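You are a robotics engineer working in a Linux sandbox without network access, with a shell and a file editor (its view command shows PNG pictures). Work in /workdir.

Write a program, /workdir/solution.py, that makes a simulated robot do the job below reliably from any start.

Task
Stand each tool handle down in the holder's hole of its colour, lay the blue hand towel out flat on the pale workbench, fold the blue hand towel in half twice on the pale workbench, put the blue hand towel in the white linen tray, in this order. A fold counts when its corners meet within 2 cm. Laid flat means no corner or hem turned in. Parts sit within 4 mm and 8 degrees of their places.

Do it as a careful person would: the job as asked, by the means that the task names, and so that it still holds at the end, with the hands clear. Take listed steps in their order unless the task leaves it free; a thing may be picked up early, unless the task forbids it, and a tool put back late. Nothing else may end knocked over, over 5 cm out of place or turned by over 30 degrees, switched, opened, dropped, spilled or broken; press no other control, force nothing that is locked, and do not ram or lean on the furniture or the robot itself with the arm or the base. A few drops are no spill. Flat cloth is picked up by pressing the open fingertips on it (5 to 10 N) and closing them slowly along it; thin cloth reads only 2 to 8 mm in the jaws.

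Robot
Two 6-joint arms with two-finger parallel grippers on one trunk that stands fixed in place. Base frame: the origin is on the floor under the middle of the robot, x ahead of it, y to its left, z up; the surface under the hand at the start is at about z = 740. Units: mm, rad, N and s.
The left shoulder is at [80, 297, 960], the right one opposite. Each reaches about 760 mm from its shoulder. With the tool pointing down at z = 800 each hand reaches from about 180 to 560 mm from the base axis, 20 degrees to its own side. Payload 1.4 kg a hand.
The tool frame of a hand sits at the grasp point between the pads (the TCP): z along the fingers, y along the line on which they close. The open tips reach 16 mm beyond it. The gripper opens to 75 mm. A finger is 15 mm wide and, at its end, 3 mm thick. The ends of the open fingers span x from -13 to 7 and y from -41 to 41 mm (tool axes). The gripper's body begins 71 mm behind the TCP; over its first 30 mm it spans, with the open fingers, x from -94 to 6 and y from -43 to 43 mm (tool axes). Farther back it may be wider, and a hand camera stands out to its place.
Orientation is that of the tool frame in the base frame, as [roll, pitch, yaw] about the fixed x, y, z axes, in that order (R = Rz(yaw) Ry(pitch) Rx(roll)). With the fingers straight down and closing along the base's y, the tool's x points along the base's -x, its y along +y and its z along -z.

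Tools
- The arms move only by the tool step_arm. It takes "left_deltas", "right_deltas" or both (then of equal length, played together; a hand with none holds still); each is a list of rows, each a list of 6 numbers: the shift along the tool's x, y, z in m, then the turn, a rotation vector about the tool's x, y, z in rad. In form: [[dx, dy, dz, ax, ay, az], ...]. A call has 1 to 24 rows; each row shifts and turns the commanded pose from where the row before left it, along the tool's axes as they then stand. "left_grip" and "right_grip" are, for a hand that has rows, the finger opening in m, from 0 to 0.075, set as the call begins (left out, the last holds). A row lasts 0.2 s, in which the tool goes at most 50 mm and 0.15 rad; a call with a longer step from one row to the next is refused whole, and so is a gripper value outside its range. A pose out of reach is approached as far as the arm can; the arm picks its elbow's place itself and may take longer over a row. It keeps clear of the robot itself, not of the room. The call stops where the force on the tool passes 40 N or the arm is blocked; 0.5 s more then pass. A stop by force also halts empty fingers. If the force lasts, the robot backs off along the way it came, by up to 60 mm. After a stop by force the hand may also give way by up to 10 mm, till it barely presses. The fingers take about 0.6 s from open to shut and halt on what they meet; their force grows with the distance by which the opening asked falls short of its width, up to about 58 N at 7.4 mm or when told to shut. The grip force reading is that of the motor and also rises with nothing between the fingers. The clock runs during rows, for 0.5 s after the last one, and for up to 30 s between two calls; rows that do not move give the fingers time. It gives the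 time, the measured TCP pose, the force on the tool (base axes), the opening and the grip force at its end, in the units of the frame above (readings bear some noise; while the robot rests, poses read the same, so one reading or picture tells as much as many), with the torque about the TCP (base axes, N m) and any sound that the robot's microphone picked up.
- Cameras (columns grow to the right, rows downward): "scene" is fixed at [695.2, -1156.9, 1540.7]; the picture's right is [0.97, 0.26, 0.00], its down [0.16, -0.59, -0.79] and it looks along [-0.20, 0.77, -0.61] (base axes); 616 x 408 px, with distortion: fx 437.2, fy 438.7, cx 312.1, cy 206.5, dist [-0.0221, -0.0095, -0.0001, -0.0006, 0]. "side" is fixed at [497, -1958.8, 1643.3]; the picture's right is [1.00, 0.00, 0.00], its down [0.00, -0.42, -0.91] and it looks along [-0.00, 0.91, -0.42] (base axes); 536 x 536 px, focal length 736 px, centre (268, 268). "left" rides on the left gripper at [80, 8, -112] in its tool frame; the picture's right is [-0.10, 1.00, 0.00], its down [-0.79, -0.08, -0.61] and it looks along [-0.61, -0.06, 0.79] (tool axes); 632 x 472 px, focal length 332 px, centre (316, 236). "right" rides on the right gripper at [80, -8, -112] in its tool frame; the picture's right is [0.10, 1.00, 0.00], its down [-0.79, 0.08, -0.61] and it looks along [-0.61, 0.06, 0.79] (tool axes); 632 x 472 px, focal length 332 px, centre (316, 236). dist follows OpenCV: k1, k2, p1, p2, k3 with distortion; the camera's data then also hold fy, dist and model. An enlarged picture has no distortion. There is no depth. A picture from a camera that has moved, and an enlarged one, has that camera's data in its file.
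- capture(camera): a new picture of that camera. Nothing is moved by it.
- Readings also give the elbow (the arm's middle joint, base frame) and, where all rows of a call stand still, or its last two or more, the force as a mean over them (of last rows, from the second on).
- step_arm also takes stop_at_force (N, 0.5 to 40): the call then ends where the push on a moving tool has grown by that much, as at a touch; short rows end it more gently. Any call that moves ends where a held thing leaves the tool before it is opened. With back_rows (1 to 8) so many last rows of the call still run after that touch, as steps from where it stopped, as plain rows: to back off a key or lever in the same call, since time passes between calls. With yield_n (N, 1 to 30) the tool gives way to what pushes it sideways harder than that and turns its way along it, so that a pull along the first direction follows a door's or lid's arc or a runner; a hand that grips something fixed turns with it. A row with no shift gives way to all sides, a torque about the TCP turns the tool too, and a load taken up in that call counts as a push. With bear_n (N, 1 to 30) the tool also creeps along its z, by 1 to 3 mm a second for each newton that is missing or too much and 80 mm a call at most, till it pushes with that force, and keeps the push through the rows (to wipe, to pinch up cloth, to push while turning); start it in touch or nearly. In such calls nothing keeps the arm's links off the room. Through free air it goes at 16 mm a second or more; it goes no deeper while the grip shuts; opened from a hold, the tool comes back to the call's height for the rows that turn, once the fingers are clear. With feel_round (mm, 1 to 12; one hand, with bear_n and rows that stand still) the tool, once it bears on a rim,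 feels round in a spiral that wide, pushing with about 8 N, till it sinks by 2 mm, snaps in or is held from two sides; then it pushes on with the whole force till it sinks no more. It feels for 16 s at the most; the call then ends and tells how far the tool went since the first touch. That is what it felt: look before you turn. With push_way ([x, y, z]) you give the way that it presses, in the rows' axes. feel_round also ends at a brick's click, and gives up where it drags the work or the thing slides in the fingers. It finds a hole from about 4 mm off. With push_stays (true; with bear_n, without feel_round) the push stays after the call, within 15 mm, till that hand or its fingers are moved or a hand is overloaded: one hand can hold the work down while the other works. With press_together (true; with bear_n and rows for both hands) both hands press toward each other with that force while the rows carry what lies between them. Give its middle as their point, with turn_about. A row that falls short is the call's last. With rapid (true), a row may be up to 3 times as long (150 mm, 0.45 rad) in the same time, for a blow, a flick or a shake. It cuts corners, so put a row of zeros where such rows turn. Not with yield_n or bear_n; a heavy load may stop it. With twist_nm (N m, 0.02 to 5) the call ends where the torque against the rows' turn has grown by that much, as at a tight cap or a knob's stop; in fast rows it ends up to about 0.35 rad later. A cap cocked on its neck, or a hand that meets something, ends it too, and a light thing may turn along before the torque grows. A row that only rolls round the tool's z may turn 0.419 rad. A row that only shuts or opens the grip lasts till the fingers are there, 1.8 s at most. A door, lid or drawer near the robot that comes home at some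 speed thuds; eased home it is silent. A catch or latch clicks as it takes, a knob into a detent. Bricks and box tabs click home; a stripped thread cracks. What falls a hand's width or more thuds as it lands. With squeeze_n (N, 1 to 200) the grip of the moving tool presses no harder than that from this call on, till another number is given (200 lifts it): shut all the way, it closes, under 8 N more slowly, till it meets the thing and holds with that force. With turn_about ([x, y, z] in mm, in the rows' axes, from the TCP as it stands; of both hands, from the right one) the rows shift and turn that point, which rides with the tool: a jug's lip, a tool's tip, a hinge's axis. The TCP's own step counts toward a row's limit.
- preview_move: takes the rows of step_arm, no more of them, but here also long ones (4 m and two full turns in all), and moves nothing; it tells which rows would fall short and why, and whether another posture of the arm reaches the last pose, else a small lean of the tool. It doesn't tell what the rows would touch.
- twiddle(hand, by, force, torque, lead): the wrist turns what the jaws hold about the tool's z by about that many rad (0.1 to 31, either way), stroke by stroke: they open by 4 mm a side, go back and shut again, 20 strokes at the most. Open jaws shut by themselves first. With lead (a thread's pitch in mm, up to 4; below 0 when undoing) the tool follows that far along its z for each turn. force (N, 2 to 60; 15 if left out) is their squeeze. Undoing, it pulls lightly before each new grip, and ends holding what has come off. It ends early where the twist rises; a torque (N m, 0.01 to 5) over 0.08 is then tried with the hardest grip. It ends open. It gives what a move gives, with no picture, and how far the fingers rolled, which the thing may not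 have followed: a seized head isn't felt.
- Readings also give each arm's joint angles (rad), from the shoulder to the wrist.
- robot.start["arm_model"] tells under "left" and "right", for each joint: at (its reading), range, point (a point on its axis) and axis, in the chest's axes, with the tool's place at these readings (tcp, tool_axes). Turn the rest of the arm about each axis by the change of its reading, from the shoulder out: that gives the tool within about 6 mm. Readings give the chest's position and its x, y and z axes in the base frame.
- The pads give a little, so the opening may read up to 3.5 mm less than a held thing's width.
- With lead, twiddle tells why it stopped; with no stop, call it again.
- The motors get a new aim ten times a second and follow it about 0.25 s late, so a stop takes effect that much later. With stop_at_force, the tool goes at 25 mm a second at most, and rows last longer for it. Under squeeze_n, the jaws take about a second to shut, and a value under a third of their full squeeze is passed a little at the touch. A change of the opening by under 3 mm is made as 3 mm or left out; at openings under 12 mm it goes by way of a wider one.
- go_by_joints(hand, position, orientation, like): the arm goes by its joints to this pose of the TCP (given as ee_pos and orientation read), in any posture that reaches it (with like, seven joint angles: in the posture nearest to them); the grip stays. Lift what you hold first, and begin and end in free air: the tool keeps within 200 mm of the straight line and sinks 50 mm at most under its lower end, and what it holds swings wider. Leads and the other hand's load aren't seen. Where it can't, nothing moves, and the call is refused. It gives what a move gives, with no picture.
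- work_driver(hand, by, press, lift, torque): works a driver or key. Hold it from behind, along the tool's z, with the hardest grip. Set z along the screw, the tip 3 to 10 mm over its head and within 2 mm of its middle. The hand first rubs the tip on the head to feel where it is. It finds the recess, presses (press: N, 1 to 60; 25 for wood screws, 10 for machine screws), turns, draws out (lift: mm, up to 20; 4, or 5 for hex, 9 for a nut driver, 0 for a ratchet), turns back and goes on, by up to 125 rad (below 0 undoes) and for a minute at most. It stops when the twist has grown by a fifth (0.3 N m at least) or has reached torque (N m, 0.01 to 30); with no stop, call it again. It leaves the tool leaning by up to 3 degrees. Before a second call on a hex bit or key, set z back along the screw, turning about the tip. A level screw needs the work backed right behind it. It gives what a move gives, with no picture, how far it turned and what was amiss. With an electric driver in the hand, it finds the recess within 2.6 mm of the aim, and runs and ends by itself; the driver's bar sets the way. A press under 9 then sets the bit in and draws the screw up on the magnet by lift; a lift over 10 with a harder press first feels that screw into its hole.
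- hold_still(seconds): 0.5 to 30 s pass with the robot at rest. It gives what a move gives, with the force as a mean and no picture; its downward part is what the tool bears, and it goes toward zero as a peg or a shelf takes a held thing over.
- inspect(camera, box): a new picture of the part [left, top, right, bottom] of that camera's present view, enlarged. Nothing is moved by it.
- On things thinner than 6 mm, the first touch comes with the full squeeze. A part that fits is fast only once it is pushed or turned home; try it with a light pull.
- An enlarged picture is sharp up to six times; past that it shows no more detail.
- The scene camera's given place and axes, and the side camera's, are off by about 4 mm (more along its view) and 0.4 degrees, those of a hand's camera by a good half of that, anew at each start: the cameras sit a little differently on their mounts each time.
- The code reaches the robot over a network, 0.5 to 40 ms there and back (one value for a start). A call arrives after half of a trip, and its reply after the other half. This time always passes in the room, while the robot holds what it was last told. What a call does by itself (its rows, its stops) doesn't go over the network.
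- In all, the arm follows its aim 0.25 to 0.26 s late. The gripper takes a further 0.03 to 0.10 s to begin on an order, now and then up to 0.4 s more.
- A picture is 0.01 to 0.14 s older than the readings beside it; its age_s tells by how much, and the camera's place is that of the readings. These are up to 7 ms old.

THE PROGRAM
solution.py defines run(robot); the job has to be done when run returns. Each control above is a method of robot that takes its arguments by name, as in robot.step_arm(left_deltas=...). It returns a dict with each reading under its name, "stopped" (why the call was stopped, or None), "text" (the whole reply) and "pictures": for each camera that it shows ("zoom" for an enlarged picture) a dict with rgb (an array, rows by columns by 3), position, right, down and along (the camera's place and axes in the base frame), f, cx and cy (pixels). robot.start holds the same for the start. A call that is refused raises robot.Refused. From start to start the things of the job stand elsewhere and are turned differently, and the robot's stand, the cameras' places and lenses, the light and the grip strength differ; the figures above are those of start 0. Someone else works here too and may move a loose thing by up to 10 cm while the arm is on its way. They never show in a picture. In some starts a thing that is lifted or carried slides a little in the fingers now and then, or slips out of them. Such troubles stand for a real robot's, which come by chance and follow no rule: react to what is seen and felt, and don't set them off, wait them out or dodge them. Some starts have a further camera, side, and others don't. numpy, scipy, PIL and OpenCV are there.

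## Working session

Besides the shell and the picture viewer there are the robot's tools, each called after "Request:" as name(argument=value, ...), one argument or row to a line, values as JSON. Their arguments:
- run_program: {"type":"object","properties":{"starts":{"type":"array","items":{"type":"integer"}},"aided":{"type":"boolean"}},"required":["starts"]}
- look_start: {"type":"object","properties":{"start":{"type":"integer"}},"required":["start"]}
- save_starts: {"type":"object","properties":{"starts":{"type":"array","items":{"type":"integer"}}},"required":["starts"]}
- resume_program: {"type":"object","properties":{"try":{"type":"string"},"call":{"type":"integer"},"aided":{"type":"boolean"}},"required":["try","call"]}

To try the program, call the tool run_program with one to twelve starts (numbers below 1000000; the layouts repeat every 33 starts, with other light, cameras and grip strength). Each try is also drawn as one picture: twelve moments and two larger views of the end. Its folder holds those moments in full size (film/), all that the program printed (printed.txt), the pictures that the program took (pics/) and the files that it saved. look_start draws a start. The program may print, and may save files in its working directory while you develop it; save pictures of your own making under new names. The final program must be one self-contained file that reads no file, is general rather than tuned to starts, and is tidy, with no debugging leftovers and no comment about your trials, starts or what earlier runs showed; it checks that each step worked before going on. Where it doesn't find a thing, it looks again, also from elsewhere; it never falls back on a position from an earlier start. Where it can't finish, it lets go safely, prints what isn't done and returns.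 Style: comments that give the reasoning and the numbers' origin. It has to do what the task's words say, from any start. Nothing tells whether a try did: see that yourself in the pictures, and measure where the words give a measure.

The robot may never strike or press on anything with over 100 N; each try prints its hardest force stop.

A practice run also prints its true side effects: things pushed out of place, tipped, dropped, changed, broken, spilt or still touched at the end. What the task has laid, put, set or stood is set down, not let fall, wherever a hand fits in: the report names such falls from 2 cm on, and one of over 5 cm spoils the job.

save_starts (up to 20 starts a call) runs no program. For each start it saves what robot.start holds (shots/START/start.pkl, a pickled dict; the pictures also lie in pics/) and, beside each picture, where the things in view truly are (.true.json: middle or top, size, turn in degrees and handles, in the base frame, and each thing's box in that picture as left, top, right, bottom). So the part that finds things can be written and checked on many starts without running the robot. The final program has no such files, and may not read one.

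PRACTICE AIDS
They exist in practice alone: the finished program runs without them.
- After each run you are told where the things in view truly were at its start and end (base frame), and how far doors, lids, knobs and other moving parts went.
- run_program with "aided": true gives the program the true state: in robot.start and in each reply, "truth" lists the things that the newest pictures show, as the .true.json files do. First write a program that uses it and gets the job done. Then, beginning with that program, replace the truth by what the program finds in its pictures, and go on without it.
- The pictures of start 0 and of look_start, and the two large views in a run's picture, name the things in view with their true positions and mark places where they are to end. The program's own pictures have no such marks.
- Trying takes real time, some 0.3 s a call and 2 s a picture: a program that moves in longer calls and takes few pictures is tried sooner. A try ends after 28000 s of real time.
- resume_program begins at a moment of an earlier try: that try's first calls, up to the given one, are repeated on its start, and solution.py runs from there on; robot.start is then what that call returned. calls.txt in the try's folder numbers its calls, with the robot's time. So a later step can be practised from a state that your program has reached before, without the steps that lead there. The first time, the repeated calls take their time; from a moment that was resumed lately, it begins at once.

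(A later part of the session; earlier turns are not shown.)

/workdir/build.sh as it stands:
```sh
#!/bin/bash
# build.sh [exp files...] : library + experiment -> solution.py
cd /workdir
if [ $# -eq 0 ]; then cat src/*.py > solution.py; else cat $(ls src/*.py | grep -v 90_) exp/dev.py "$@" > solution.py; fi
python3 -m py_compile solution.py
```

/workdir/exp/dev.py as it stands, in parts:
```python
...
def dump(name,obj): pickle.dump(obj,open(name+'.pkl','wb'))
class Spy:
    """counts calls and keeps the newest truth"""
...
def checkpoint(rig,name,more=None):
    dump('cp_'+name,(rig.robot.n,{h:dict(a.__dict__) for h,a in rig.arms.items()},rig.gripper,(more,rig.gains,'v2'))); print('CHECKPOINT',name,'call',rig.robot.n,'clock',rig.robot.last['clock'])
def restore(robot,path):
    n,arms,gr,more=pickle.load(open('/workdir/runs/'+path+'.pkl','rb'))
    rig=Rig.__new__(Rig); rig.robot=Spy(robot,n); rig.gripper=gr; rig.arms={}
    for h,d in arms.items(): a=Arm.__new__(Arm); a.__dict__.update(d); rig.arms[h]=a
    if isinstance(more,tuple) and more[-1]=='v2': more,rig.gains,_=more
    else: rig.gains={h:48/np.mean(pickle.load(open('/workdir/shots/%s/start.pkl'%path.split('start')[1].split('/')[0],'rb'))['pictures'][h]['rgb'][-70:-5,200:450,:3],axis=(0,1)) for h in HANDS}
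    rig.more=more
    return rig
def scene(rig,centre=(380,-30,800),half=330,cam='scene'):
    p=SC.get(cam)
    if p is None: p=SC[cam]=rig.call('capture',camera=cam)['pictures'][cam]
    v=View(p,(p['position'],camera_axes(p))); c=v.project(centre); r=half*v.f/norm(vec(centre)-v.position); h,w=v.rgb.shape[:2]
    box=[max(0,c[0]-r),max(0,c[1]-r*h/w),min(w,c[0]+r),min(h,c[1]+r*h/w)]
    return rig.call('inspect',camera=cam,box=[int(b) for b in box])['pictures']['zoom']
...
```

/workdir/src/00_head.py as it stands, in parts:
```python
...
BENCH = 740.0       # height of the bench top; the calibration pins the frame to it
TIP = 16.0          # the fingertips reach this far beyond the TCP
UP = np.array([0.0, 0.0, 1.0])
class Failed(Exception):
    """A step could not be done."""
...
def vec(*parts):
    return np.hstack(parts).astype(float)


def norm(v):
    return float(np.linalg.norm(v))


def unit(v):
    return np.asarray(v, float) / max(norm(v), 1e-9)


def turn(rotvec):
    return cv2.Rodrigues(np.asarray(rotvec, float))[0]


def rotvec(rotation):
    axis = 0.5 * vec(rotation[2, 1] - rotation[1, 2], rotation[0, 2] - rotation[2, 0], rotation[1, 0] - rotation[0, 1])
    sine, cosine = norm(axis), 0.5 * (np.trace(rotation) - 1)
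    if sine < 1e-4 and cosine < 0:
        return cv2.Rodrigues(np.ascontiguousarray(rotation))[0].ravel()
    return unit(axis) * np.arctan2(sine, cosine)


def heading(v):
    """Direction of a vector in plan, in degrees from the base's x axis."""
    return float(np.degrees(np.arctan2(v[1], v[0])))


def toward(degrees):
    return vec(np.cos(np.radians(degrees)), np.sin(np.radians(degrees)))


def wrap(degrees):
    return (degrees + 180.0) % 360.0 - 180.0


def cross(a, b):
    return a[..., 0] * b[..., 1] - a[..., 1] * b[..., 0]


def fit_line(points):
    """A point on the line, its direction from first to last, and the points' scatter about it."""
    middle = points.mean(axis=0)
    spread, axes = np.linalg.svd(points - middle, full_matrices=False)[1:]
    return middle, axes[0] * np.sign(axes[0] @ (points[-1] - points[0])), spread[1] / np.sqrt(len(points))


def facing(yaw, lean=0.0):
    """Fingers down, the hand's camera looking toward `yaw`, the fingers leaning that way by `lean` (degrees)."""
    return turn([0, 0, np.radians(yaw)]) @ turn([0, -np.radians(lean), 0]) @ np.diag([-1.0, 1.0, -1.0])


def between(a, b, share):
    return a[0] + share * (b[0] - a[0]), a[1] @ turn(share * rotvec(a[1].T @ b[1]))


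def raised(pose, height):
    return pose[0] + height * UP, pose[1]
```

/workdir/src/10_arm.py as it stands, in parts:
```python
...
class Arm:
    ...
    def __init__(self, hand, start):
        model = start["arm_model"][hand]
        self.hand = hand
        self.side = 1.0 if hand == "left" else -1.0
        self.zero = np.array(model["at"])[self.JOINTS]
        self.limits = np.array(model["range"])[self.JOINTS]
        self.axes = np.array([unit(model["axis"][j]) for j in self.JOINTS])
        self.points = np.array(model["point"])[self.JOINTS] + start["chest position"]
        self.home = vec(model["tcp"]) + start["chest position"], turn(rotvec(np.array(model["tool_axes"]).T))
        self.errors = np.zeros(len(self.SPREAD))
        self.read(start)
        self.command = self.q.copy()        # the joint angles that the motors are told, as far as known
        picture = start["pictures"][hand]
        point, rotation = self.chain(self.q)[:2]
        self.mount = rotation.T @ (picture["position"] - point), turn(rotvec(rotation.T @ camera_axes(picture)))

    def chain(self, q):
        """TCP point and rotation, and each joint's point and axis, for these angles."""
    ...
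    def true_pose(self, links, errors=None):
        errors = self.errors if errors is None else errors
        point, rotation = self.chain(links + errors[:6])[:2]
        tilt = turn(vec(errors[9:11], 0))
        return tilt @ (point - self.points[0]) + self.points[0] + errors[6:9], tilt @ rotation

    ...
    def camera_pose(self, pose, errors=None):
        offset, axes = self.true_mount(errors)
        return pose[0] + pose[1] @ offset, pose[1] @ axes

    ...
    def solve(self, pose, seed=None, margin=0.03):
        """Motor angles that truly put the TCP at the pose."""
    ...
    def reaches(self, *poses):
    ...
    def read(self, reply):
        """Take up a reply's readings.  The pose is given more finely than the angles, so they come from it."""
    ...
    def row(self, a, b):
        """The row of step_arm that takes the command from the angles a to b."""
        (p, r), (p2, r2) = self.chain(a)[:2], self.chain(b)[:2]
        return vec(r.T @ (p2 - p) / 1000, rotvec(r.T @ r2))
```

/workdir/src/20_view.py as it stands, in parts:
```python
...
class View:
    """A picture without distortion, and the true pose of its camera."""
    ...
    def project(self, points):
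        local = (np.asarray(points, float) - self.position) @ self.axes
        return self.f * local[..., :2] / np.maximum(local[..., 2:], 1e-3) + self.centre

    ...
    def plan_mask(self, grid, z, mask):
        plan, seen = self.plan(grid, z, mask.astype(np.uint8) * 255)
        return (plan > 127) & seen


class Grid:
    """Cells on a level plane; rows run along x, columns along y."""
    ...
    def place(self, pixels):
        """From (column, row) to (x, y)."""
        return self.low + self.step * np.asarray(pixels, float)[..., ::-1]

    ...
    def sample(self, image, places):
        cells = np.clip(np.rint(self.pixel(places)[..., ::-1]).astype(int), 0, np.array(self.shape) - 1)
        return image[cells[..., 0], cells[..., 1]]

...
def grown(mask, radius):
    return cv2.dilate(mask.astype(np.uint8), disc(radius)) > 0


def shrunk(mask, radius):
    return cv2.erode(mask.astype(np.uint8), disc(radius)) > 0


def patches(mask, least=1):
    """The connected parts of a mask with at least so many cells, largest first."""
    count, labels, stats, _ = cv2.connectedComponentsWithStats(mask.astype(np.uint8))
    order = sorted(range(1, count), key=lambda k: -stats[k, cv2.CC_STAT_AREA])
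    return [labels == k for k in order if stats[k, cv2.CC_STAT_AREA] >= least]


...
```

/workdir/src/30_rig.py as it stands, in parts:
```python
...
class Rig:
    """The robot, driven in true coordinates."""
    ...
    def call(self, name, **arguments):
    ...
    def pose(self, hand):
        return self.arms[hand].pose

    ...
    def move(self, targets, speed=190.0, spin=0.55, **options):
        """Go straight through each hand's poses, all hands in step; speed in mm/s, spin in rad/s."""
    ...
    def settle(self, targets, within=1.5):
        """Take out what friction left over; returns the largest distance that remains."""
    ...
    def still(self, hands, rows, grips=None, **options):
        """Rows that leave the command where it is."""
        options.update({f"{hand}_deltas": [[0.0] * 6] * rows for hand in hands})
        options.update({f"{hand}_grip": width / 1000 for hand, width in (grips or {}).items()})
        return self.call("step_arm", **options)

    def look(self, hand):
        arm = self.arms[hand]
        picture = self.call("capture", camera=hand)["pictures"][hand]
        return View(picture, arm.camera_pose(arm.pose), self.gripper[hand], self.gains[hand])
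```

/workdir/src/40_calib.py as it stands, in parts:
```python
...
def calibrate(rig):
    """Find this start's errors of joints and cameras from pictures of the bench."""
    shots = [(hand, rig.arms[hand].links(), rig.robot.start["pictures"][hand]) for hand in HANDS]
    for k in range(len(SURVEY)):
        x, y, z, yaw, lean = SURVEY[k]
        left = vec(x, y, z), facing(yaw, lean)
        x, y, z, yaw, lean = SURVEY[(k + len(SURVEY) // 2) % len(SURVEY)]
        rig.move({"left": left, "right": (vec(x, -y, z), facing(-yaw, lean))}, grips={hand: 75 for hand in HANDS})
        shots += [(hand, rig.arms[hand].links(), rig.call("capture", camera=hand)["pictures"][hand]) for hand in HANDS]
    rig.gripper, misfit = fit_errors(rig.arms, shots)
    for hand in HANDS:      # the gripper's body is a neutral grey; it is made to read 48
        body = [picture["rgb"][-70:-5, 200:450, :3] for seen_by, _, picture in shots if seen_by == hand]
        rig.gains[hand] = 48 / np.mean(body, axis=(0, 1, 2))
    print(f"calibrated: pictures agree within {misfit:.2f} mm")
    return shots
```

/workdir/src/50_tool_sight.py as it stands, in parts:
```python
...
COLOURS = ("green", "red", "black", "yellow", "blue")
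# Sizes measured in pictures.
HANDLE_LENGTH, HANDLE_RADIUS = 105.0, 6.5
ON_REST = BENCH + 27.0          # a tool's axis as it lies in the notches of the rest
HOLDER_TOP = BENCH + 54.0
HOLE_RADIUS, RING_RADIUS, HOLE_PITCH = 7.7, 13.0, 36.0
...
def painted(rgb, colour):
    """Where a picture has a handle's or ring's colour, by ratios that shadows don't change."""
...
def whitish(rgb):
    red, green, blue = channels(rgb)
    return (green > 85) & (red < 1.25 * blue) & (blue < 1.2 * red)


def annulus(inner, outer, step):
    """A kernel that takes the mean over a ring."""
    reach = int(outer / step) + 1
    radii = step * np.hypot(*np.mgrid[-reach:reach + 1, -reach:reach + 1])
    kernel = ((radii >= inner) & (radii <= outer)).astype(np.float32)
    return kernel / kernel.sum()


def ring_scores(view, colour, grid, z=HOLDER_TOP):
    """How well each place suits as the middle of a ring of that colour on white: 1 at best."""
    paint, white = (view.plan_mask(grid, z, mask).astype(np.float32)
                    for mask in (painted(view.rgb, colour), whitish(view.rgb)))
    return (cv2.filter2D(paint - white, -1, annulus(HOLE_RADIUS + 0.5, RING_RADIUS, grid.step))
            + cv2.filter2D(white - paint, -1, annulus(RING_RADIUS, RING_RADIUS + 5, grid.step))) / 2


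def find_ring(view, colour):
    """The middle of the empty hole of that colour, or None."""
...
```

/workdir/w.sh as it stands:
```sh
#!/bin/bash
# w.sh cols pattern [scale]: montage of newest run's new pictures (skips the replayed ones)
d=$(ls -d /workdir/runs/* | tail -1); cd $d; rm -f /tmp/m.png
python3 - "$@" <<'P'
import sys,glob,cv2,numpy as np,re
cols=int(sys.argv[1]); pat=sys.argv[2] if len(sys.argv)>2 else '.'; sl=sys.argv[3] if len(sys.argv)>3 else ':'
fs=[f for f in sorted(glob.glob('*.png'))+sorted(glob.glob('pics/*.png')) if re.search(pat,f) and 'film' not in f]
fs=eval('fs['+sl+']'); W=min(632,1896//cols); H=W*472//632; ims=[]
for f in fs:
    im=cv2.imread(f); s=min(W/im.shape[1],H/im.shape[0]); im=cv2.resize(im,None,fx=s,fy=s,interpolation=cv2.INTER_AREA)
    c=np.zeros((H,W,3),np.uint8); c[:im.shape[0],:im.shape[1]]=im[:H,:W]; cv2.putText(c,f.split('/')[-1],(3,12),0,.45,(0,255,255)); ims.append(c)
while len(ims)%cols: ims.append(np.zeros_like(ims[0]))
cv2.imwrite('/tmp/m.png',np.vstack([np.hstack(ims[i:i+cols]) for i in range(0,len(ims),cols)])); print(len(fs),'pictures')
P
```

```bash
cd /workdir; python3 - <<'P'
p='/workdir/src/50_tool_sight.py'; s=open(p).read()
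i=s.index("def ring_scores"); s=s[:i]+'''def find_ring(view, colour, near=None):
    """The middle of the empty hole with a ring of that colour on white, or None."""
    middle, reach = (view.position[:2], 350) if near is None else (near, 24)
    masks = painted(view.rgb, colour), whitish(view.rgb)
    for step in (2.0, 0.4):
        grid = Grid(middle - reach - 20, middle + reach + 20, step)
        paint, white = (view.plan_mask(grid, HOLDER_TOP, mask).astype(np.float32) for mask in masks)
        scores = (cv2.filter2D(paint - white, -1, annulus(HOLE_RADIUS + 0.5, RING_RADIUS, step))
                  + cv2.filter2D(white - paint, -1, annulus(RING_RADIUS, RING_RADIUS + 5, step))) / 2
        _, score, _, pixel = cv2.minMaxLoc(scores)
        middle, reach = grid.place(pixel), 4
    return middle if score > 0.45 else None


class Handle:
    """A lying tool's handle in one view, taken to be level and as high as on the rest."""

    def __init__(self, view, grid, patch, plan, seen):
        points = grid.place(np.argwhere(patch)[:, ::-1])
        middle, way, scatter = fit_line(points)
        ends = middle + np.outer(np.percentile((points - middle) @ way, [0.5, 99.5]) + [-0.5, 0.5], way)
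        # Seen at a slant, the rim of a round end covers more than its middle does.
        slant = np.abs((ends - view.position[:2]) @ way) / (view.position[2] - ON_REST)
        self.whole = grid.sample(seen, ends + np.outer([-4, 4], way)).all()
        ends += np.outer([1, -1] * slant * 0.7 * HANDLE_RADIUS, way)
        self.length = norm(ends[1] - ends[0])
        self.likely = 2.3 < scatter < 7 and (0.7 if self.whole else 0.35) < self.length / HANDLE_LENGTH < 1.3
        # Beyond the neck the steel ferrule stands out from what lies to either side of it.
        ferrule = []
        for end, out in zip(ends, (-way, way)):
            strip, aside = end + np.outer(np.arange(5, 16), out), 9 * vec(-out[1], out[0])
            steel, left, right = (np.log(grid.sample(plan, strip + k * aside) + 10.0)[:, 2] for k in (0, 1, -1))
            ferrule.append(np.minimum(abs(steel - left), abs(steel - right)).mean())
        self.ends = np.column_stack([ends if ferrule[1] > ferrule[0] else ends[::-1], [ON_REST] * 2])   # butt, neck
        self.middle = self.ends.mean(axis=0)
        self.eye = view.position


def handles(view, colour):
    """What looks like a lying handle of that colour, whole ones and those of the right length first."""
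    grid = Grid(view.position[:2] - 330, view.position[:2] + 330, 0.7)
    plan, seen = view.plan(grid, ON_REST)
    mask = view.plan_mask(grid, ON_REST, painted(view.rgb, colour))
    mask = grown(shrunk(shrunk(grown(mask, 2), 2), 4), 4)       # fill highlights, drop thin shadows
    found = [Handle(view, grid, patch, plan, seen) for patch in patches(mask, 800)]
    return sorted((h for h in found if h.likely), key=lambda h: (not h.whole, abs(h.length - HANDLE_LENGTH)))


def meeting(eyes, points):
    """The place nearest to the rays from the eyes through the points."""
    across = [np.eye(3) - np.outer(unit(p - eye), unit(p - eye)) for eye, p in zip(eyes, points)]
    return np.linalg.lstsq(sum(across), sum(a @ eye for a, eye in zip(across, eyes)), rcond=None)[0]


def upright_handle(view, colour, hole, lowest):
    """Where a handle stands or hangs near a hole, judged in the upright plane through the hole that faces the
    camera.  Returns that plane's level direction, the offset of the handle's lowest part along it, its slant
    (mm per mm) and the height of that part; or None.  Nothing under the height `lowest` is looked at."""
    ahead = unit(hole - view.position[:2])
    across = vec(-ahead[1], ahead[0])
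    offsets, heights = np.arange(-30, 30, 0.25), np.arange(lowest, lowest + 50, 0.5)
    points = vec(hole, 0) + offsets[:, None] * vec(across, 0) + heights[:, None, None] * UP
    pixels = view.project(points).astype(np.float32)
    mask = cv2.remap(painted(view.rgb, colour).astype(np.float32), pixels, None, cv2.INTER_LINEAR) > 0.5
    for patch in patches(grown(shrunk(shrunk(grown(mask, 3), 3), 6), 6), 1000):
        first, last = offsets[patch.argmax(axis=1)], offsets[::-1][patch[:, ::-1].argmax(axis=1)]
        rows = np.flatnonzero(patch.any(axis=1) & (abs(last - first - 2 * HANDLE_RADIUS) < 3))
        rows = rows[rows < rows.min(initial=len(heights)) + 56]     # higher up the fingers hide it
        if len(rows) > 20:
            foot = heights[patch.any(axis=1).argmax()]
            slant, offset = np.polyfit(heights[rows] - foot, (first + last)[rows] / 2, 1)
            dip = (view.position[2] - foot) / norm(hole - view.position[:2])
            return across, offset, slant, foot + dip * (HANDLE_RADIUS - 2)
    return None
'''
s=s.replace("HANDLE_LENGTH, HANDLE_RADIUS = 105.0","HANDLE_LENGTH, HANDLE_RADIUS = 106.0")
open(p,'w').write(s)
p='/workdir/src/30_rig.py'; s=open(p).read()
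s=s.rstrip('\n')+'''

    def look_closely(self, view, hand, point, reach):
        """An enlarged picture of what lies within `reach` of a point in the hand camera's present view."""
        arm = self.arms[hand]
        view.position, view.axes = arm.camera_pose(arm.pose)
        size = vec(view.rgb.shape[1::-1])
        half = reach * view.f / norm(point - view.position) * size / size[1]
        middle = np.clip(view.project(point), half, size - half)
        picture = self.call("inspect", camera=hand, box=[int(v) for v in vec(middle - half, middle + half)])["pictures"]["zoom"]
        return View(picture, arm.camera_pose(arm.pose), gains=self.gains[hand])
'''
s=s.replace("def look_closely(self, view, hand, point, reach):","def look_closely(self, hand, point, reach):").replace("        view.position, view.axes = arm.camera_pose(arm.pose)\n","        view = View(self.robot.start[\"pictures\"][hand], arm.camera_pose(arm.pose))\n")
open(p,'w').write(s)
P
cat > exp/t14.py <<'E'
def run(robot):
    rig=restore(robot,'018_start1/cp_over'); t=time.time(); h='left'; arm=rig.arms[h]; V=[]
    rig.move({h:(vec(450,320,900),facing(-90,-15)),'right':(vec(vec(510,290)-450*toward(65),960),facing(65,40))},grips={h:75}); v=rig.look(h)
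    rings={c:find_ring(v,c) for c in COLOURS}; print(rings)
    L=28
    for k,(c,x) in enumerate((('green',339),('red',249),('black',430),('yellow',385),('blue',294))):
        rig.move({h:(vec(x,297,825),facing(-90,-L))},grips={h:75}); v=rig.look(h); V.append(v)
        H=handles(v,c)[0]; butt,neck=H.ends; print(c,butt,neck,H.length,H.whole); way=unit(neck-butt)
        R=facing(heading(way),-L); g=(butt+60*way+10.5*UP,R)
        rig.move({h:raised(g,15)},grips={h:28}); rig.move({h:g},speed=50); print('miss',rig.settle({h:g},1.5),arm.pose[0]-g[0])
        rig.still([h],4,grips={h:0})
        p,r=arm.pose; local=r.T@(butt-p)*[1,0,1]
        ring=vec(510,292+36*(2-k))
        R2=facing(0,90-L); hover=(vec(ring,HOLDER_TOP+15)-R2@local,R2)
        rig.move({h:[raised(arm.pose,30),(vec(370,300,890),facing(-60,0)),(hover[0]+vec(-60,0,20),R2),hover]})
        vs=[rig.look(h),rig.look_closely('right',vec(ring,HOLDER_TOP+20),55)]; V+=vs
        A=[];b=[];sl=[]
        for v in vs:
            r=find_ring(v,c,ring); u=upright_handle(v,c,r,HOLDER_TOP+8); print('   ring',r,u); A.append(u[0]); b.append(u[1]); sl.append(u[2])
        off=np.linalg.solve(A,b); T=[x for k_,x in rig.robot.truth.items() if k_.startswith(c)][0]
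        print('   off',off,'slant',np.degrees(np.linalg.solve(A,sl)),'truth',vec(T['centre'][:2])-(512,290+36*(2-k)),T['tilt'],T['foot_top_z'],'model z',(arm.pose[0]+arm.pose[1]@local)[2])
        p,r=arm.pose; ring=(p+r@local)[:2]-off
        at=lambda z:(vec(ring,HOLDER_TOP+z)-R2@local,R2)
        rig.move({h:at(4)},speed=50); print('   miss',rig.settle({h:at(4)},1.0))
        rig.move({h:at(-10)},speed=35); p,r=arm.pose; print('   butt',p+r@local-vec(ring,HOLDER_TOP),np.degrees(rotvec(r@R2.T)))
        if (p+r@local)[2]>HOLDER_TOP-4: print('STUCK'); break
        rig.move({h:at(-27)},speed=45); p,r=arm.pose; print('   butt',p+r@local-vec(ring,HOLDER_TOP),np.degrees(rotvec(r@R2.T)))
        rig.still([h],3,grips={h:24})
        rig.move({h:[(arm.pose[0]+vec(-30,0,10),R2),(arm.pose[0]+vec(-70,0,50),R2),(vec(370,300,890),facing(-60,0))]})
    scene(rig,(480,310,820),150,'side')
    dump('views',[x.__dict__ for x in V]); print(time.time()-t); checkpoint(rig,'tools')
E
./build.sh exp/t14.py
```

```text
(no output)
```

Request:
resume_program(
  try="018_start1",
  call=37,
  aided=true,
)

```text
start 1: the program crashed; ended at 55 s after 11 calls; force stops 0; side effects: kit green is still touched; picture: runs/021_start1/film.png
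truly, at the start (base frame, mm): clay tool holder middle [512.0, 290.0, 771.0], turned -90.0 degrees; red round brush middle [252.0, 295.0, 767.0], turned 135.0 degrees; blue flat brush middle [297.0, 296.0, 767.0], turned 135.0 degrees; green loop tool middle [342.0, 293.0, 767.0], turned 134.0 degrees; yellow ball tool middle [387.0, 295.0, 767.0], turned 139.0 degrees; black paddle tool middle [432.0, 294.0, 767.0], turned 137.0 degrees; blue hand towel middle [371.0, -108.0, 757.0], its own corners [[438.0, -85.0, 741.0], [466.0, -171.0, 789.0], [339.0, -223.0, 741.0], [176.0, -31.0, 734.0]], 35% lying open; pale workbench top [532.0, -100.0, 740.0], turned -90.0 degrees; kit tray top [396.0, -505.0, 744.0], turned -87.0 degrees; tool rest middle [342.0, 324.0, 757.0], turned -90.0 degrees; tool board middle [387.0, 290.0, 744.0], turned -90.0 degrees
truly, at the end (base frame, mm): clay tool holder middle [512.0, 290.0, 771.0], turned -90.0 degrees; red round brush middle [252.0, 295.0, 767.0], turned 139.0 degrees; blue flat brush middle [297.0, 296.0, 767.0], turned 139.0 degrees; green loop tool middle [512.0, 361.0, 883.0], turned 0.0 degrees; yellow ball tool middle [387.0, 295.0, 767.0], turned 143.0 degrees; black paddle tool middle [432.0, 294.0, 767.0], turned 141.0 degrees; blue hand towel middle [371.0, -108.0, 757.0], its own corners [[438.0, -85.0, 741.0], [466.0, -171.0, 789.0], [339.0, -223.0, 741.0], [176.0, -31.0, 734.0]], 35% lying open; pale workbench top [532.0, -100.0, 740.0], turned -90.0 degrees; kit tray top [396.0, -505.0, 744.0], turned -87.0 degrees; tool board middle [387.0, 290.0, 744.0], turned -90.0 degrees; tool rest middle [342.0, 324.0, 757.0], turned -90.0 degrees; white linen tray middle [396.0, -505.0, 755.0], turned -87.0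 degrees
{'green': array([509.3, 364.4]), 'red': array([509.3, 328. ]), 'black': array([508.9, 328.4]), 'yellow': array([508.9, 328.4]), 'blue': array([508.9, 328.4])}
green [336.7 371.9 767. ] [337.1 265.6 767. ] 106.30181828692017 True
miss 1.1785080040786393 [ 1.  -0.6 -0. ]
Traceback (most recent call last):
  File "solution.py", line 866, in run
    vs=[rig.look(h),rig.look_closely('right',vec(ring,HOLDER_TOP+20),55)]; V+=vs
                    ~~~~~~~~~~~~~~~~^^^^^^^^^^^^^^^^^^^^^^^^^^^^^^^^^^^^
  File "solution.py", line 409, in look_closely
    view = View(self.robot.start["pictures"][hand], arm.camera_pose(arm.pose))
                ~~~~~~~~~~~~~~~~~~~~~~~~~~~~^^^^^^
KeyError: 'right'
```

```bash
cd /workdir; python3 - <<'P'
p='/workdir/src/50_tool_sight.py'; s=open(p).read()
s=s.replace('''        scores = (cv2.filter2D(paint - white, -1, annulus(HOLE_RADIUS + 0.5, RING_RADIUS, step))
                  + cv2.filter2D(white - paint, -1, annulus(RING_RADIUS, RING_RADIUS + 5, step))) / 2
''','''        band, around = annulus(HOLE_RADIUS + 0.5, RING_RADIUS, step), annulus(RING_RADIUS, RING_RADIUS + 5, step)
        scores = cv2.filter2D(paint, -1, band) * cv2.filter2D(white - paint, -1, around)
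''').replace("score > 0.45","score > 0.25")
open(p,'w').write(s)
p='/workdir/src/10_arm.py'; s=open(p).read()
s=s.replace('''        picture = start["pictures"][hand]
        point, rotation = self.chain(self.q)[:2]
''','''        self.picture = picture = start["pictures"][hand]
        point, rotation = self.chain(self.q)[:2]
''')
open(p,'w').write(s)
p='/workdir/src/30_rig.py'; s=open(p).read()
s=s.replace('View(self.robot.start["pictures"][hand], arm','View(arm.picture, arm')
open(p,'w').write(s)
p='/workdir/exp/dev.py'; s=open(p).read()
s=s.replace("    rig.more=more\n","""    for h,a in rig.arms.items():
        if not hasattr(a,'picture'): a.picture=pickle.load(open('/workdir/shots/%s/start.pkl'%path.split('start')[1].split('/')[0],'rb'))['pictures'][h]
    rig.more=more
""")
open(p,'w').write(s)
P
./build.sh exp/t14.py
```

```text
(no output)
```

Request:
resume_program(
  try="018_start1",
  call=37,
  aided=true,
)

```text
start 1: the program ran to its end; ended at 102 s after 50 calls; force stops 0; side effects: kit black is still touched; picture: runs/022_start1/film.png
truly, at the start (base frame, mm): clay tool holder middle [512.0, 290.0, 771.0], turned -90.0 degrees; red round brush middle [252.0, 295.0, 767.0], turned 135.0 degrees; blue flat brush middle [297.0, 296.0, 767.0], turned 135.0 degrees; green loop tool middle [342.0, 293.0, 767.0], turned 134.0 degrees; yellow ball tool middle [387.0, 295.0, 767.0], turned 139.0 degrees; black paddle tool middle [432.0, 294.0, 767.0], turned 137.0 degrees; blue hand towel middle [371.0, -108.0, 757.0], its own corners [[438.0, -85.0, 741.0], [466.0, -171.0, 789.0], [339.0, -223.0, 741.0], [176.0, -31.0, 734.0]], 35% lying open; pale workbench top [532.0, -100.0, 740.0], turned -90.0 degrees; kit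 tray top [396.0, -505.0, 744.0], turned -87.0 degrees; tool rest middle [342.0, 324.0, 757.0], turned -90.0 degrees; tool board middle [387.0, 290.0, 744.0], turned -90.0 degrees
truly, at the end (base frame, mm): clay tool holder middle [512.0, 290.0, 771.0], turned -90.0 degrees; red round brush middle [512.0, 326.0, 833.0], turned -1.0 degrees; blue flat brush middle [297.0, 296.0, 767.0], turned 163.0 degrees; green loop tool middle [512.0, 361.0, 835.0], turned 0.0 degrees; yellow ball tool middle [387.0, 295.0, 767.0], turned 166.0 degrees; black paddle tool middle [517.0, 290.0, 870.0], turned -1.0 degrees; blue hand towel middle [371.0, -108.0, 757.0], its own corners [[438.0, -85.0, 741.0], [466.0, -171.0, 789.0], [339.0, -223.0, 741.0], [176.0, -31.0, 734.0]], 35% lying open; pale workbench top [532.0, -100.0, 740.0], turned -90.0 degrees; kit tray top [396.0, -505.0, 744.0], turned -87.0 degrees; tool board middle [387.0, 290.0, 744.0], turned -90.0 degrees; tool rest middle [342.0, 324.0, 757.0], turned -90.0 degrees; white linen tray middle [396.0, -505.0, 755.0], turned -87.0 degrees
{'green': array([509.3, 364.4]), 'red': array([509.3, 328. ]), 'black': None, 'yellow': None, 'blue': array([509.7, 218.8])}
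green [338.6 371.3 767. ] [338.8 265.  767. ] 106.28170323035728 True
miss 0.9194185304839456 [0.7 0.2 0.5]
   ring [515.2 363.6] (array([0., 1.]), np.float64(-2.1059167805878323), np.float64(0.0013926862611073427), np.float64(807.8739783395743))
   ring [506.8 358. ] (array([-0.9,  0.4]), np.float64(-2.0779647983595337), np.float64(0.012517088174982906), np.float64(806.352635653172))
   off [ 1.4 -2.2] slant [-0.7  0.1] truth [ 2. -2.] 1 [808.0, 962.0] model z 810.1211919052281
   miss 0.41824056333111204
   butt [ -1.6  -1.3 -11. ] [-0.   0.2 -0. ]
   butt [ -1.5  -0.7 -28.5] [0.  0.1 0. ]
red [248.8 371.3 767. ] [248.6 264.3 767. ] 106.95148030218202 True
miss 1.199175042278257 [ 0.5  0.1 -1.1]
   ring [509.6 326.8] (array([0., 1.]), np.float64(-3.262884483937115), np.float64(0.002101845522898233), np.float64(808.4316272043593))
   ring [507.2 324.8] (array([-0.9,  0.4]), np.float64(0.5253973000683524), np.float64(0.004613807245386187), np.float64(806.9110841594246))
   off [-1.9 -3.2] slant [-0.2  0.1] truth [-3. -3.] 1 [808.0, 958.0] model z 809.678794718295
   miss 0.9622241733629013
   butt [ -0.6   1.2 -11. ] [0.2 0.2 0.4]
   butt [ -0.3   1.8 -27. ] [0.2 0.  0.1]
black [428.5 371.1 767. ] [428.3 264.9 767. ] 106.14930323961732 True
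miss 1.1065477870310305 [-0.3  1.   0.3]
   ring [511.6 292.8] (array([0., 1.]), np.float64(-2.175207935953924), np.float64(0.021940173174780888), np.float64(807.3896138059864))
   ring [506.8 288. ] (array([-0.9,  0.4]), np.float64(-0.970570454545455), np.float64(0.0581409090909091), np.float64(805.9990116482961))
   off [ 0.1 -2.2] slant [-3.   1.4] truth [ 0. -1.] 1 [806.0, 959.0] model z 809.0175739062961
   miss 0.85189485419286
   butt [9.6 1.2 2.9] [ 0.1 -2.7  0. ]
STUCK
103.35751581192017
CHECKPOINT tools call 87 clock 101.9
```

```bash
cd /workdir; ./w.sh 4 'left|zoom' -16:
```

```text
12 pictures
```

View /tmp/m.png

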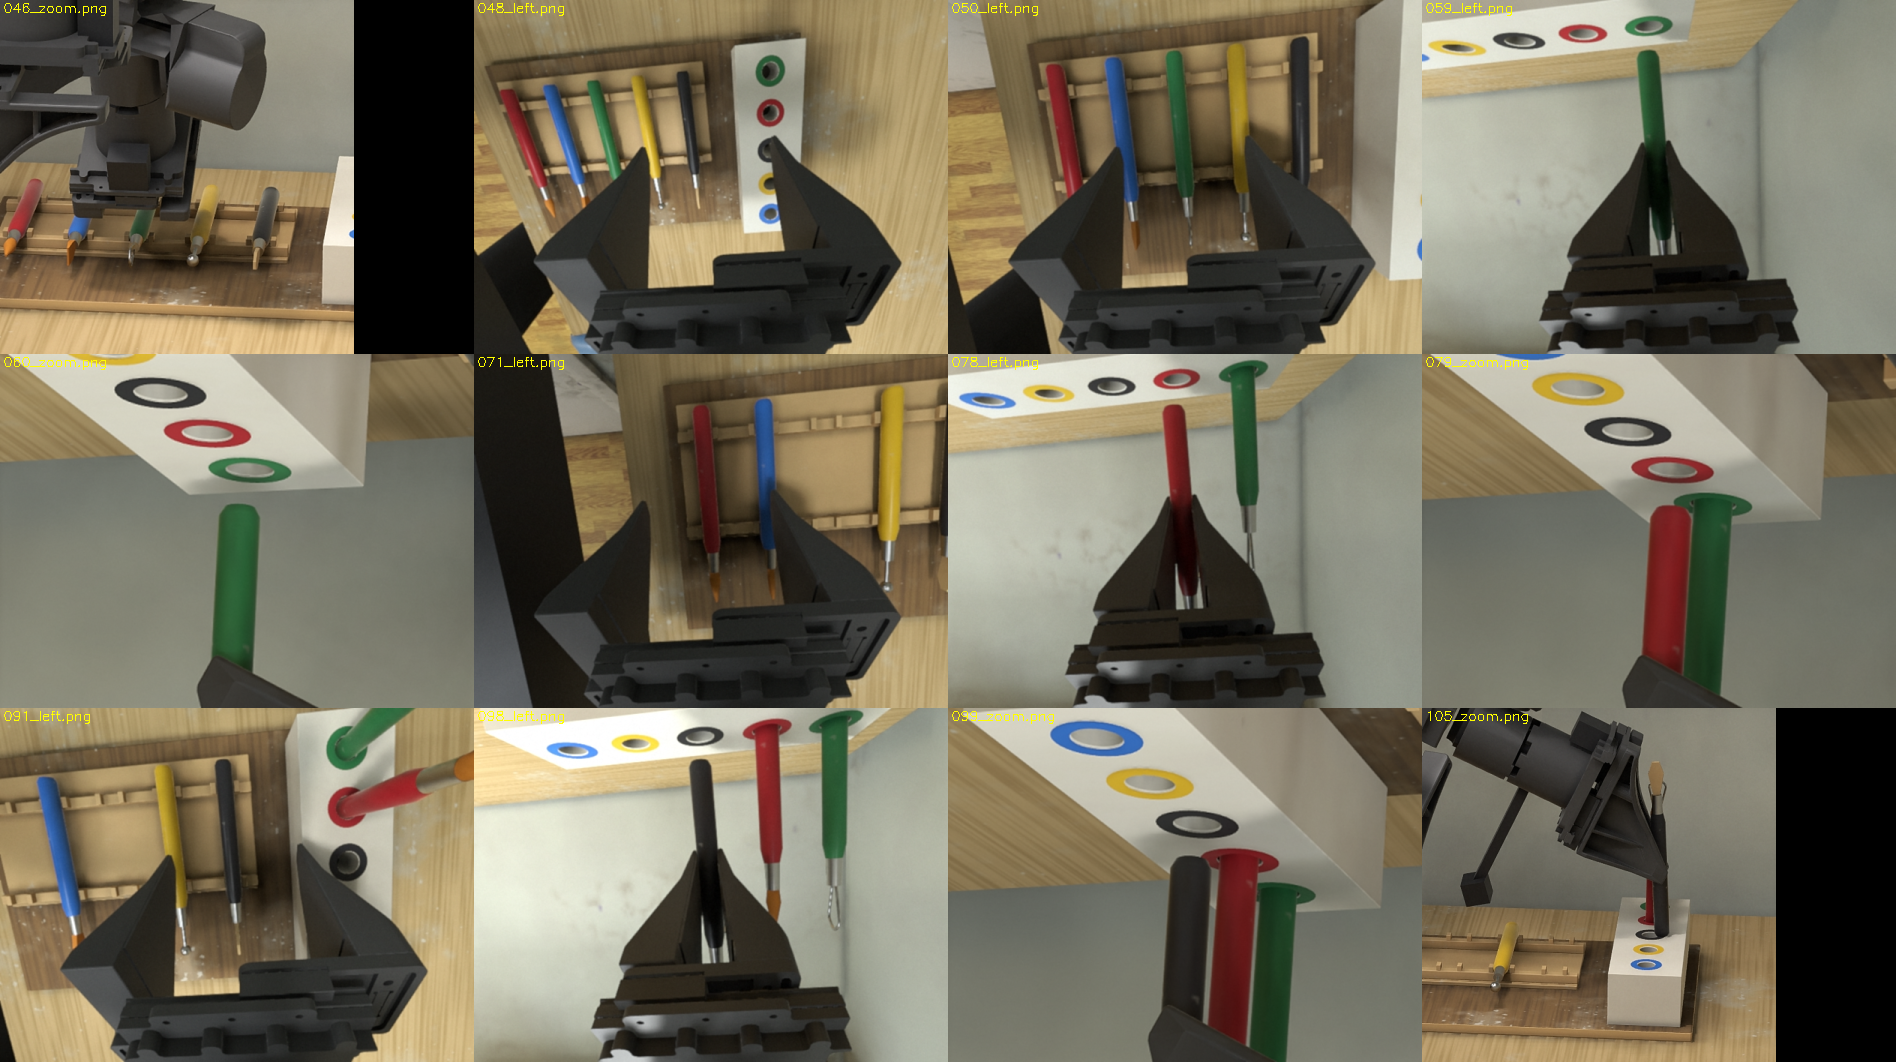

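```bash
cd /workdir; python3 - <<'P'
p='/workdir/src/40_calib.py'; s=open(p).read()
s=s.replace('''    """Find this start's errors of joints and cameras from pictures of the bench."""''','''    """Find this start's errors of joints and cameras from pictures of the bench.  Returns those views."""''')
s=s.replace('''    return shots
''','''    arms = rig.arms
    return [View(picture, arms[hand].camera_pose(arms[hand].true_pose(links)), rig.gripper[hand], rig.gains[hand])
            for hand, links, picture in shots]
''')
open(p,'w').write(s)
P
cat > src/45_room.py <<'E'


# ---------------------------------------------------------------- keeping clear of things

class Box:
    """A thing standing on the bench: its middle, the heading of its length, its size and the height of its top."""

    def __init__(self, middle, yaw, length, width, top):
        self.middle, self.yaw, self.half, self.top = vec(middle)[:2], yaw, vec(length, width) / 2, top
        self.axes = np.array([toward(yaw), toward(yaw + 90)])

    def distance(self, points):
        """In plan; negative inside."""
        return (np.abs((np.asarray(points)[..., :2] - self.middle) @ self.axes.T) - self.half).max(axis=-1)

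    def corners(self):
        return self.middle + (self.half * [[1, 1], [-1, 1], [-1, -1], [1, -1]]) @ self.axes


BEAM = Box((0, 0), 90, 900, 300, 885)       # the robot's own shoulder beam


def hand_points(pose, opening):
    """Points on the skin of a gripper.  A finger is a wedge, upright on the camera's side and slanting on the other."""
    finger = opening / 2
    # Slices across the tool's z: z, x from, x to, half the width.
    slices = np.array([(TIP, -10, 6, finger + 3), (-10, -35, 6, finger + 12), (-45, -94, 6, max(finger + 25, 43)),
                       (-100, -94, 6, 45), (-170, -80, -10, 35)])
    points = [vec(x0 + (x1 - x0) * u, half * v, z)
              for a, b in itertools.pairwise(slices) for z, x0, x1, half in np.linspace(a, b, 4)
              for u in np.linspace(0, 1, 5) for v in (-1, 0, 1)]
    camera = [vec(103 + dx, y, -130 + dz) for dx, dz in ((16, 0), (-16, 0), (0, 16), (0, -16)) for y in (-20, 20)]
    return pose[0] + np.array(points + camera) @ pose[1].T


def clear_of(boxes, pose, opening, margin=2.0):
    points = hand_points(pose, opening)
    return not any(np.any((box.distance(points) < margin) & (points[:, 2] < box.top + margin)) for box in boxes)
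E
cat > src/55_tools.py <<'E'


# ---------------------------------------------------------------- standing the tools in the holder

# A lying tool is taken with the fingers leaning toward its butt.  It then stands upright when they lean by
# 90 degrees less that, which keeps the camera over the rest.  More lean, or a hold farther from the butt,
# would bring the fingers' slanting backs onto the rest's second rail.
PICK_LEAN, HOLD_AT = 28.0, 60.0
BITE = 10.5                     # the TCP over the tool's axis: the fingertips then reach 8 mm under it
HOLE_DEPTH = 36.0
OVER_TOOLS = HOLDER_TOP + 150   # the TCP passes over standing tools at this height
LOOKOUTS = [(340, 300, -90, -20), (470, 300, -90, -5), (300, 400, 0, 0), (500, 380, 0, 30), (520, 160, 0, 30),
            (330, 130, 0, 0), (250, 300, 0, -10), (450, 0, -20, 25)]      # x, y, yaw, lean


class Toolwork:
    """The left hand stands the tools in their holes, while the right hand's camera watches from the side."""

    def __init__(self, rig, views):
        self.rig, self.arm = rig, rig.arms["left"]
        self.views = list(views)        # the newest last
        self.holes = {}
        self.notches = {}               # where each tool lay on the rest
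        self.standing = set()

    def look(self):
        self.views.append(self.rig.look("left"))
        return self.views[-1]

    def go(self, *poses, **options):
        """Move the left hand; being stopped on the way, as by a tool slipping out, fails the step."""
        trouble = self.rig.move({"left": list(poses)}, **options)
        if trouble:
            raise Failed(trouble)

    def rise(self):
        point, rotation = self.arm.pose
        self.go((vec(point[:2], max(point[2], OVER_TOOLS)), rotation), grips={"left": 75})

    def look_round(self):
        for x, y, yaw, lean in LOOKOUTS:
            self.go((vec(x, y, OVER_TOOLS + 15), facing(yaw, lean)), grips={"left": 75})
            yield self.look()

    # The holder

    def find_holes(self, views):
        """Each hole is where the views agree.  Filled or hidden holes keep their place in the row."""
        found = {colour: [] for colour in COLOURS}
        for view in views:
            for colour in set(COLOURS) - self.standing:
                found[colour] += [ring for ring in [find_ring(view, colour)] if ring is not None]
        found = {colour: np.median(rings, axis=0) for colour, rings in found.items() if rings}
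        if self.holes and found:
            old, new = np.array([self.holes[colour] for colour in found]), np.array(list(found.values()))
            spin = turn([0, 0, np.arctan2(cross(old - old[0], new - new[0]).sum(), ((old - old[0]) * (new - new[0])).sum())])
            found = {colour: new.mean(axis=0) + spin[:2, :2] @ (hole - old.mean(axis=0)) for colour, hole in self.holes.items()}
        if len(found) == len(COLOURS) and abs(np.ptp(self.along_row(found)) - 4 * HOLE_PITCH) < 8:
            self.holes = found
            return True
        return False

    @staticmethod
    def along_row(holes):
        points = np.array(list(holes.values()))
        return points @ fit_line(points)[1]

    def holder(self):
        """The holder and what stands in it, as things to keep clear of."""
        middle, way, _ = fit_line(np.array(list(self.holes.values())))
        return [Box(middle, heading(way), 190, 60, HOLDER_TOP)] + [
            Box(self.holes[colour], 0, 24, 24, HOLDER_TOP + 120) for colour in self.standing]

    def watch(self):
        """From here the right camera looks along the row at 25 degrees, so that no tool hides another."""
        place = self.holder()[0].middle - 450 * toward(65)
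        self.rig.move({"right": (vec(place, 960), facing(65, 40))})

    # Picking a tool up

    def glimpses(self, colour):
        """Where a tool may lie: by the pictures at hand, newest first, and then by new ones."""
        for view in itertools.chain(self.views[:-22:-1], self.look_round()):
            yield from handles(view, colour)[:1]

    def find_tool(self, colour):
        """Bring the camera over the tool and return its butt and neck."""
        tried = []
        for handle in self.glimpses(colour):
            if any(norm(handle.middle - middle) < 25 for middle in tried):
                continue
            tried.append(handle.middle)
            for _ in range(3):
                middle, yaw = handle.middle, heading(handle.ends[1] - handle.ends[0])
                poses = [(middle + vec(20 * toward(way), height), facing(way, lean)) for height in (58, 100, 190)
                         for way in sorted((yaw, yaw + 180), key=lambda way: abs(wrap(way + 60))) for lean in (-PICK_LEAN, -10, 10)]
                poses = [pose for pose in poses if self.arm.reaches(pose) and clear_of(self.holder() + [BEAM], pose, 75, 8)]
                if not poses:
                    break
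                self.go_over(poses[0], 75)
                near = [seen for seen in handles(self.look(), colour) if norm(seen.middle - middle) < 130]
                if not near:
                    break
                handle = near[0]
                if handle.whole:
                    return self.fix_height(colour, handle)
            self.rise()
        raise Failed("it is nowhere to be seen")

    def fix_height(self, colour, handle):
        """A handle that seems as long as it is lies as high as on the rest; any other takes a second view."""
        if abs(handle.length - HANDLE_LENGTH) < 2.5:
            return handle.ends
        point, rotation = self.arm.pose
        aside = 45 * rotation[:, 1] * np.sign((point[:2] - self.holder()[0].middle) @ rotation[:2, 1])
        self.go((point + aside + 30 * UP, rotation))
        ends = handle.eye + (handle.ends - handle.eye) * HANDLE_LENGTH / handle.length
        for other in handles(self.look(), colour)[:1]:
            if other.whole and norm(other.ends[0] - handle.ends[0]) < 25:
                ends = (ends + [meeting((handle.eye, other.eye), pair) for pair in zip(handle.ends, other.ends)]) / 2
        ends[:, 2] = np.maximum(ends[:, 2], BENCH + HANDLE_RADIUS)
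        return ends

    def go_over(self, pose, opening):
        """Go to a pose the straight way if that is clear of the holder and its tools, else over them."""
        now = self.arm.pose
        if all(clear_of(self.holder(), between(now, pose, share), opening, 6) for share in np.linspace(0.1, 0.9, 9)):
            self.go(pose, grips={"left": opening})
        else:
            self.go(*[(vec(point[:2], OVER_TOOLS), rotation) for point, rotation in (now, pose)], pose, grips={"left": opening})

    def grasp(self, ends, lean, flip=0):
        """The pose that holds a lying tool; flipped, the camera is on the side of its tip."""
        way = unit(ends[1] - ends[0])
        rotation = facing(heading(way) + flip, lean + np.degrees(np.arcsin(way[2])) * (-1 if flip else 1))
        return ends[0] + HOLD_AT * way + (BITE if lean < 0 else BITE - 2) * UP, rotation

    def take(self, pose):
        self.go_over(raised(pose, 25), 26)
        self.rig.settle({"left": raised(pose, 25)}, 2.5)
        self.go(pose, speed=50)
        self.rig.settle({"left": pose})
        self.rig.still(["left"], 4, grips={"left": 0})
        if not 8 < self.arm.opening < 16:
            raise Failed(f"the fingers closed to {self.arm.opening:.0f} mm")

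    def pick_up(self, colour):
        """Take the tool so that it can be stood upright.  Returns its butt in the tool frame."""
        for _ in range(2):
            ends = self.find_tool(colour)
            self.notches.setdefault(colour, ends)
            boxes = self.holder() + [BEAM]
            pose = self.grasp(ends, -PICK_LEAN)
            if self.arm.reaches(pose) and clear_of(boxes, pose, 26):
                self.take(pose)
                point, rotation = self.arm.pose
                return rotation.T @ (ends[0] - point) * [1, 0, 1]       # the fingers centre it
            # A tool that has fallen awkwardly goes back into its notch first.
            for lean, flip in itertools.product((0, 15, -15), (0, 180)):
                pose, back = self.grasp(ends, lean, flip), self.grasp(self.notches[colour], lean, flip)
                if self.arm.reaches(pose, back) and clear_of(boxes, pose, 26, 0):
                    self.take(pose)
                    self.go(raised(pose, 70), speed=100)
                    self.go(raised(back, 60), raised(back, 15))
                    self.rig.settle({"left": raised(back, 15)})
                    self.go(back, speed=50)
                    self.rig.still(["left"], 3, grips={"left": 26})
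                    self.go(raised(back, 50))
                    self.look()
                    break
            else:
                break
        raise Failed("it lies where the hand can't take it")

    # Putting it into its hole

    def sight(self, colour, butt):
        """Compare the held handle with its ring in both hand cameras.  Each tells how far they are apart across
        its view, whatever the error in its own pose.  Returns the hole, the butt and the handle's slant."""
        hole = self.holes[colour]
        # Faint first guesses from the arm's readings stand in for a view that fails.
        ways, holes, offsets, slants = list(0.1 * np.eye(2)), list(0.1 * hole), list(0.1 * (butt[:2] - hole)), [0, 0]
        feet = []
        for view in (self.look(), self.rig.look_closely("right", vec(hole, HOLDER_TOP + 20), 55)):
            ring = find_ring(view, colour, hole)
            seen = None if ring is None else upright_handle(view, colour, ring, HOLDER_TOP + 8)
            if seen is not None:
                for column, value in zip((ways, holes, offsets, slants, feet), (seen[0], seen[0] @ ring) + seen[1:]):
                    column.append(value)
        if not feet:
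            return None
        hole, offset, slant = np.linalg.lstsq(ways, np.column_stack([holes, offsets, slants]), rcond=None)[0].T
        return hole, vec(hole + offset, feet[0]), slant

    def insert(self, colour, held):
        """Stand the held tool in its hole; `held` is its butt in the tool frame."""
        rig, rotation = self.rig, facing(0, 90 - PICK_LEAN)

        def butt():
            return self.arm.pose[0] + self.arm.pose[1] @ held

        def over(place, height):
            return vec(place, HOLDER_TOP + height) - rotation @ held, rotation

        hole = self.holes[colour]
        midway = vec(hole[0] - 150, (hole[1] + self.arm.pose[0][1]) / 2, 890), facing(-60, 0)
        self.go(raised(self.arm.pose, 35), midway, over(hole - (60, 0), 45), over(hole, 30), over(hole, 18))
        for attempt in range(10):
            seen = self.sight(colour, butt())
            if seen is None:
                # The holder may have been moved: look at it from farther back, and come again.
                self.go(over(hole - (90, 0), 50))
                if self.arm.opening < 8 or not self.find_holes([self.look()]):
                    raise Failed("the tool or its hole is out of sight")
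                hole = self.holes[colour]
                self.go(over(hole - (60, 0), 40), over(hole, 18))
                continue
            hole, foot, slant = seen
            held = self.arm.pose[1].T @ (foot - self.arm.pose[0])
            if norm(slant) > 0.08 and attempt < 6:      # it has turned in the fingers by more than the hole allows
                rotation = turn(np.arctan(vec(slant[1], -slant[0], 0))) @ rotation
                self.go(over(hole, 18))
                continue
            # The wrist is soft: a butt that lands on the rim slides away from the robot, so aim a little short.
            aim = hole - ((1.2, 2.5, 0.0)[attempt % 3], 0)
            self.go(over(aim, 6), speed=50)
            rig.settle({"left": over(aim, 6)}, 1.0)
            self.go(over(aim, -9), speed=30)
            if butt()[2] < HOLDER_TOP - 4:
                break
            self.go(over(aim, 18), speed=60)
        else:
            raise Failed("it would not go into its hole")
        # Go down till the camera is just over the lying tools; the tool slides the last few millimetres.
        room = hand_points(over(hole, 0), 13)[:, 2].min() - (ON_REST + HANDLE_RADIUS + 3)
        self.go(over(hole, -np.clip(room, 12, HOLE_DEPTH - 3)), speed=45)
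        rig.still(["left"], 3, grips={"left": 24})
        point = self.arm.pose[0]
        self.go((point + (-30, 0, 10), rotation), (point + (-70, 0, 55), rotation))

    def stands(self, colour):
        """Seen by the right camera: the handle comes straight up out of its hole."""
        hole = self.holes[colour]
        view = self.rig.look_closely("right", vec(hole, HOLDER_TOP + 20), 55)
        seen = upright_handle(view, colour, hole, HOLDER_TOP + 8)
        return seen is not None and abs(seen[1]) < 10 and abs(seen[2]) < 0.14 and seen[3] < HOLDER_TOP + 13

    def let_go(self, colour):
        """After a failed step: a tool still in the hand is laid back into its notch, and the hand goes up."""
        self.go(raised(self.arm.pose, 45))
        if 8 < self.arm.opening < 16 and colour in self.notches:
            back = self.grasp(self.notches[colour], -PICK_LEAN)
            self.go((vec(back[0][:2], 890), facing(-60, 0)), raised(back, 30), raised(back, 2))
            self.rig.still(["left"], 3, grips={"left": 26})
        self.rise()
        self.views.clear()

    def run(self):
        """Returns the colours of the tools that don't stand in their holes."""
        if not (self.find_holes(self.views) or self.find_holes(self.look_round())):
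            return list(COLOURS)
        self.watch()
        # From the far end of the row, so that the right camera's view of the next hole stays free.
        for colour in sorted(COLOURS, key=lambda colour: -self.holes[colour][1]):
            for _ in range(4):
                try:
                    self.insert(colour, self.pick_up(colour))
                except Failed as failure:
                    print(f"the {colour} tool: {failure}")
                    self.let_go(colour)
                if self.stands(colour):
                    self.standing.add(colour)
                    break
        self.rise()
        return [colour for colour in COLOURS if not self.stands(colour)]
E
cat > exp/t15.py <<'E'
def run(robot):
    t=time.time(); rig=Rig(Spy(robot)); views=calibrate(rig); checkpoint(rig,'cal'); dump('views_cal',[v.__dict__ for v in views]); print(time.time()-t)
    w=Toolwork(rig,views)
    sight=w.sight
    def s2(c,b):
        r=sight(c,b); print('  ',rig.robot.n,c,None if r is None else (r[0],r[1]-vec(r[0],HOLDER_TOP),np.degrees(r[2]))); return r
    w.sight=s2
    print('missing',w.run()); checkpoint(rig,'tools',w.holes); print(time.time()-t)
E
./build.sh exp/t15.py
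```

```text
(no output)
```

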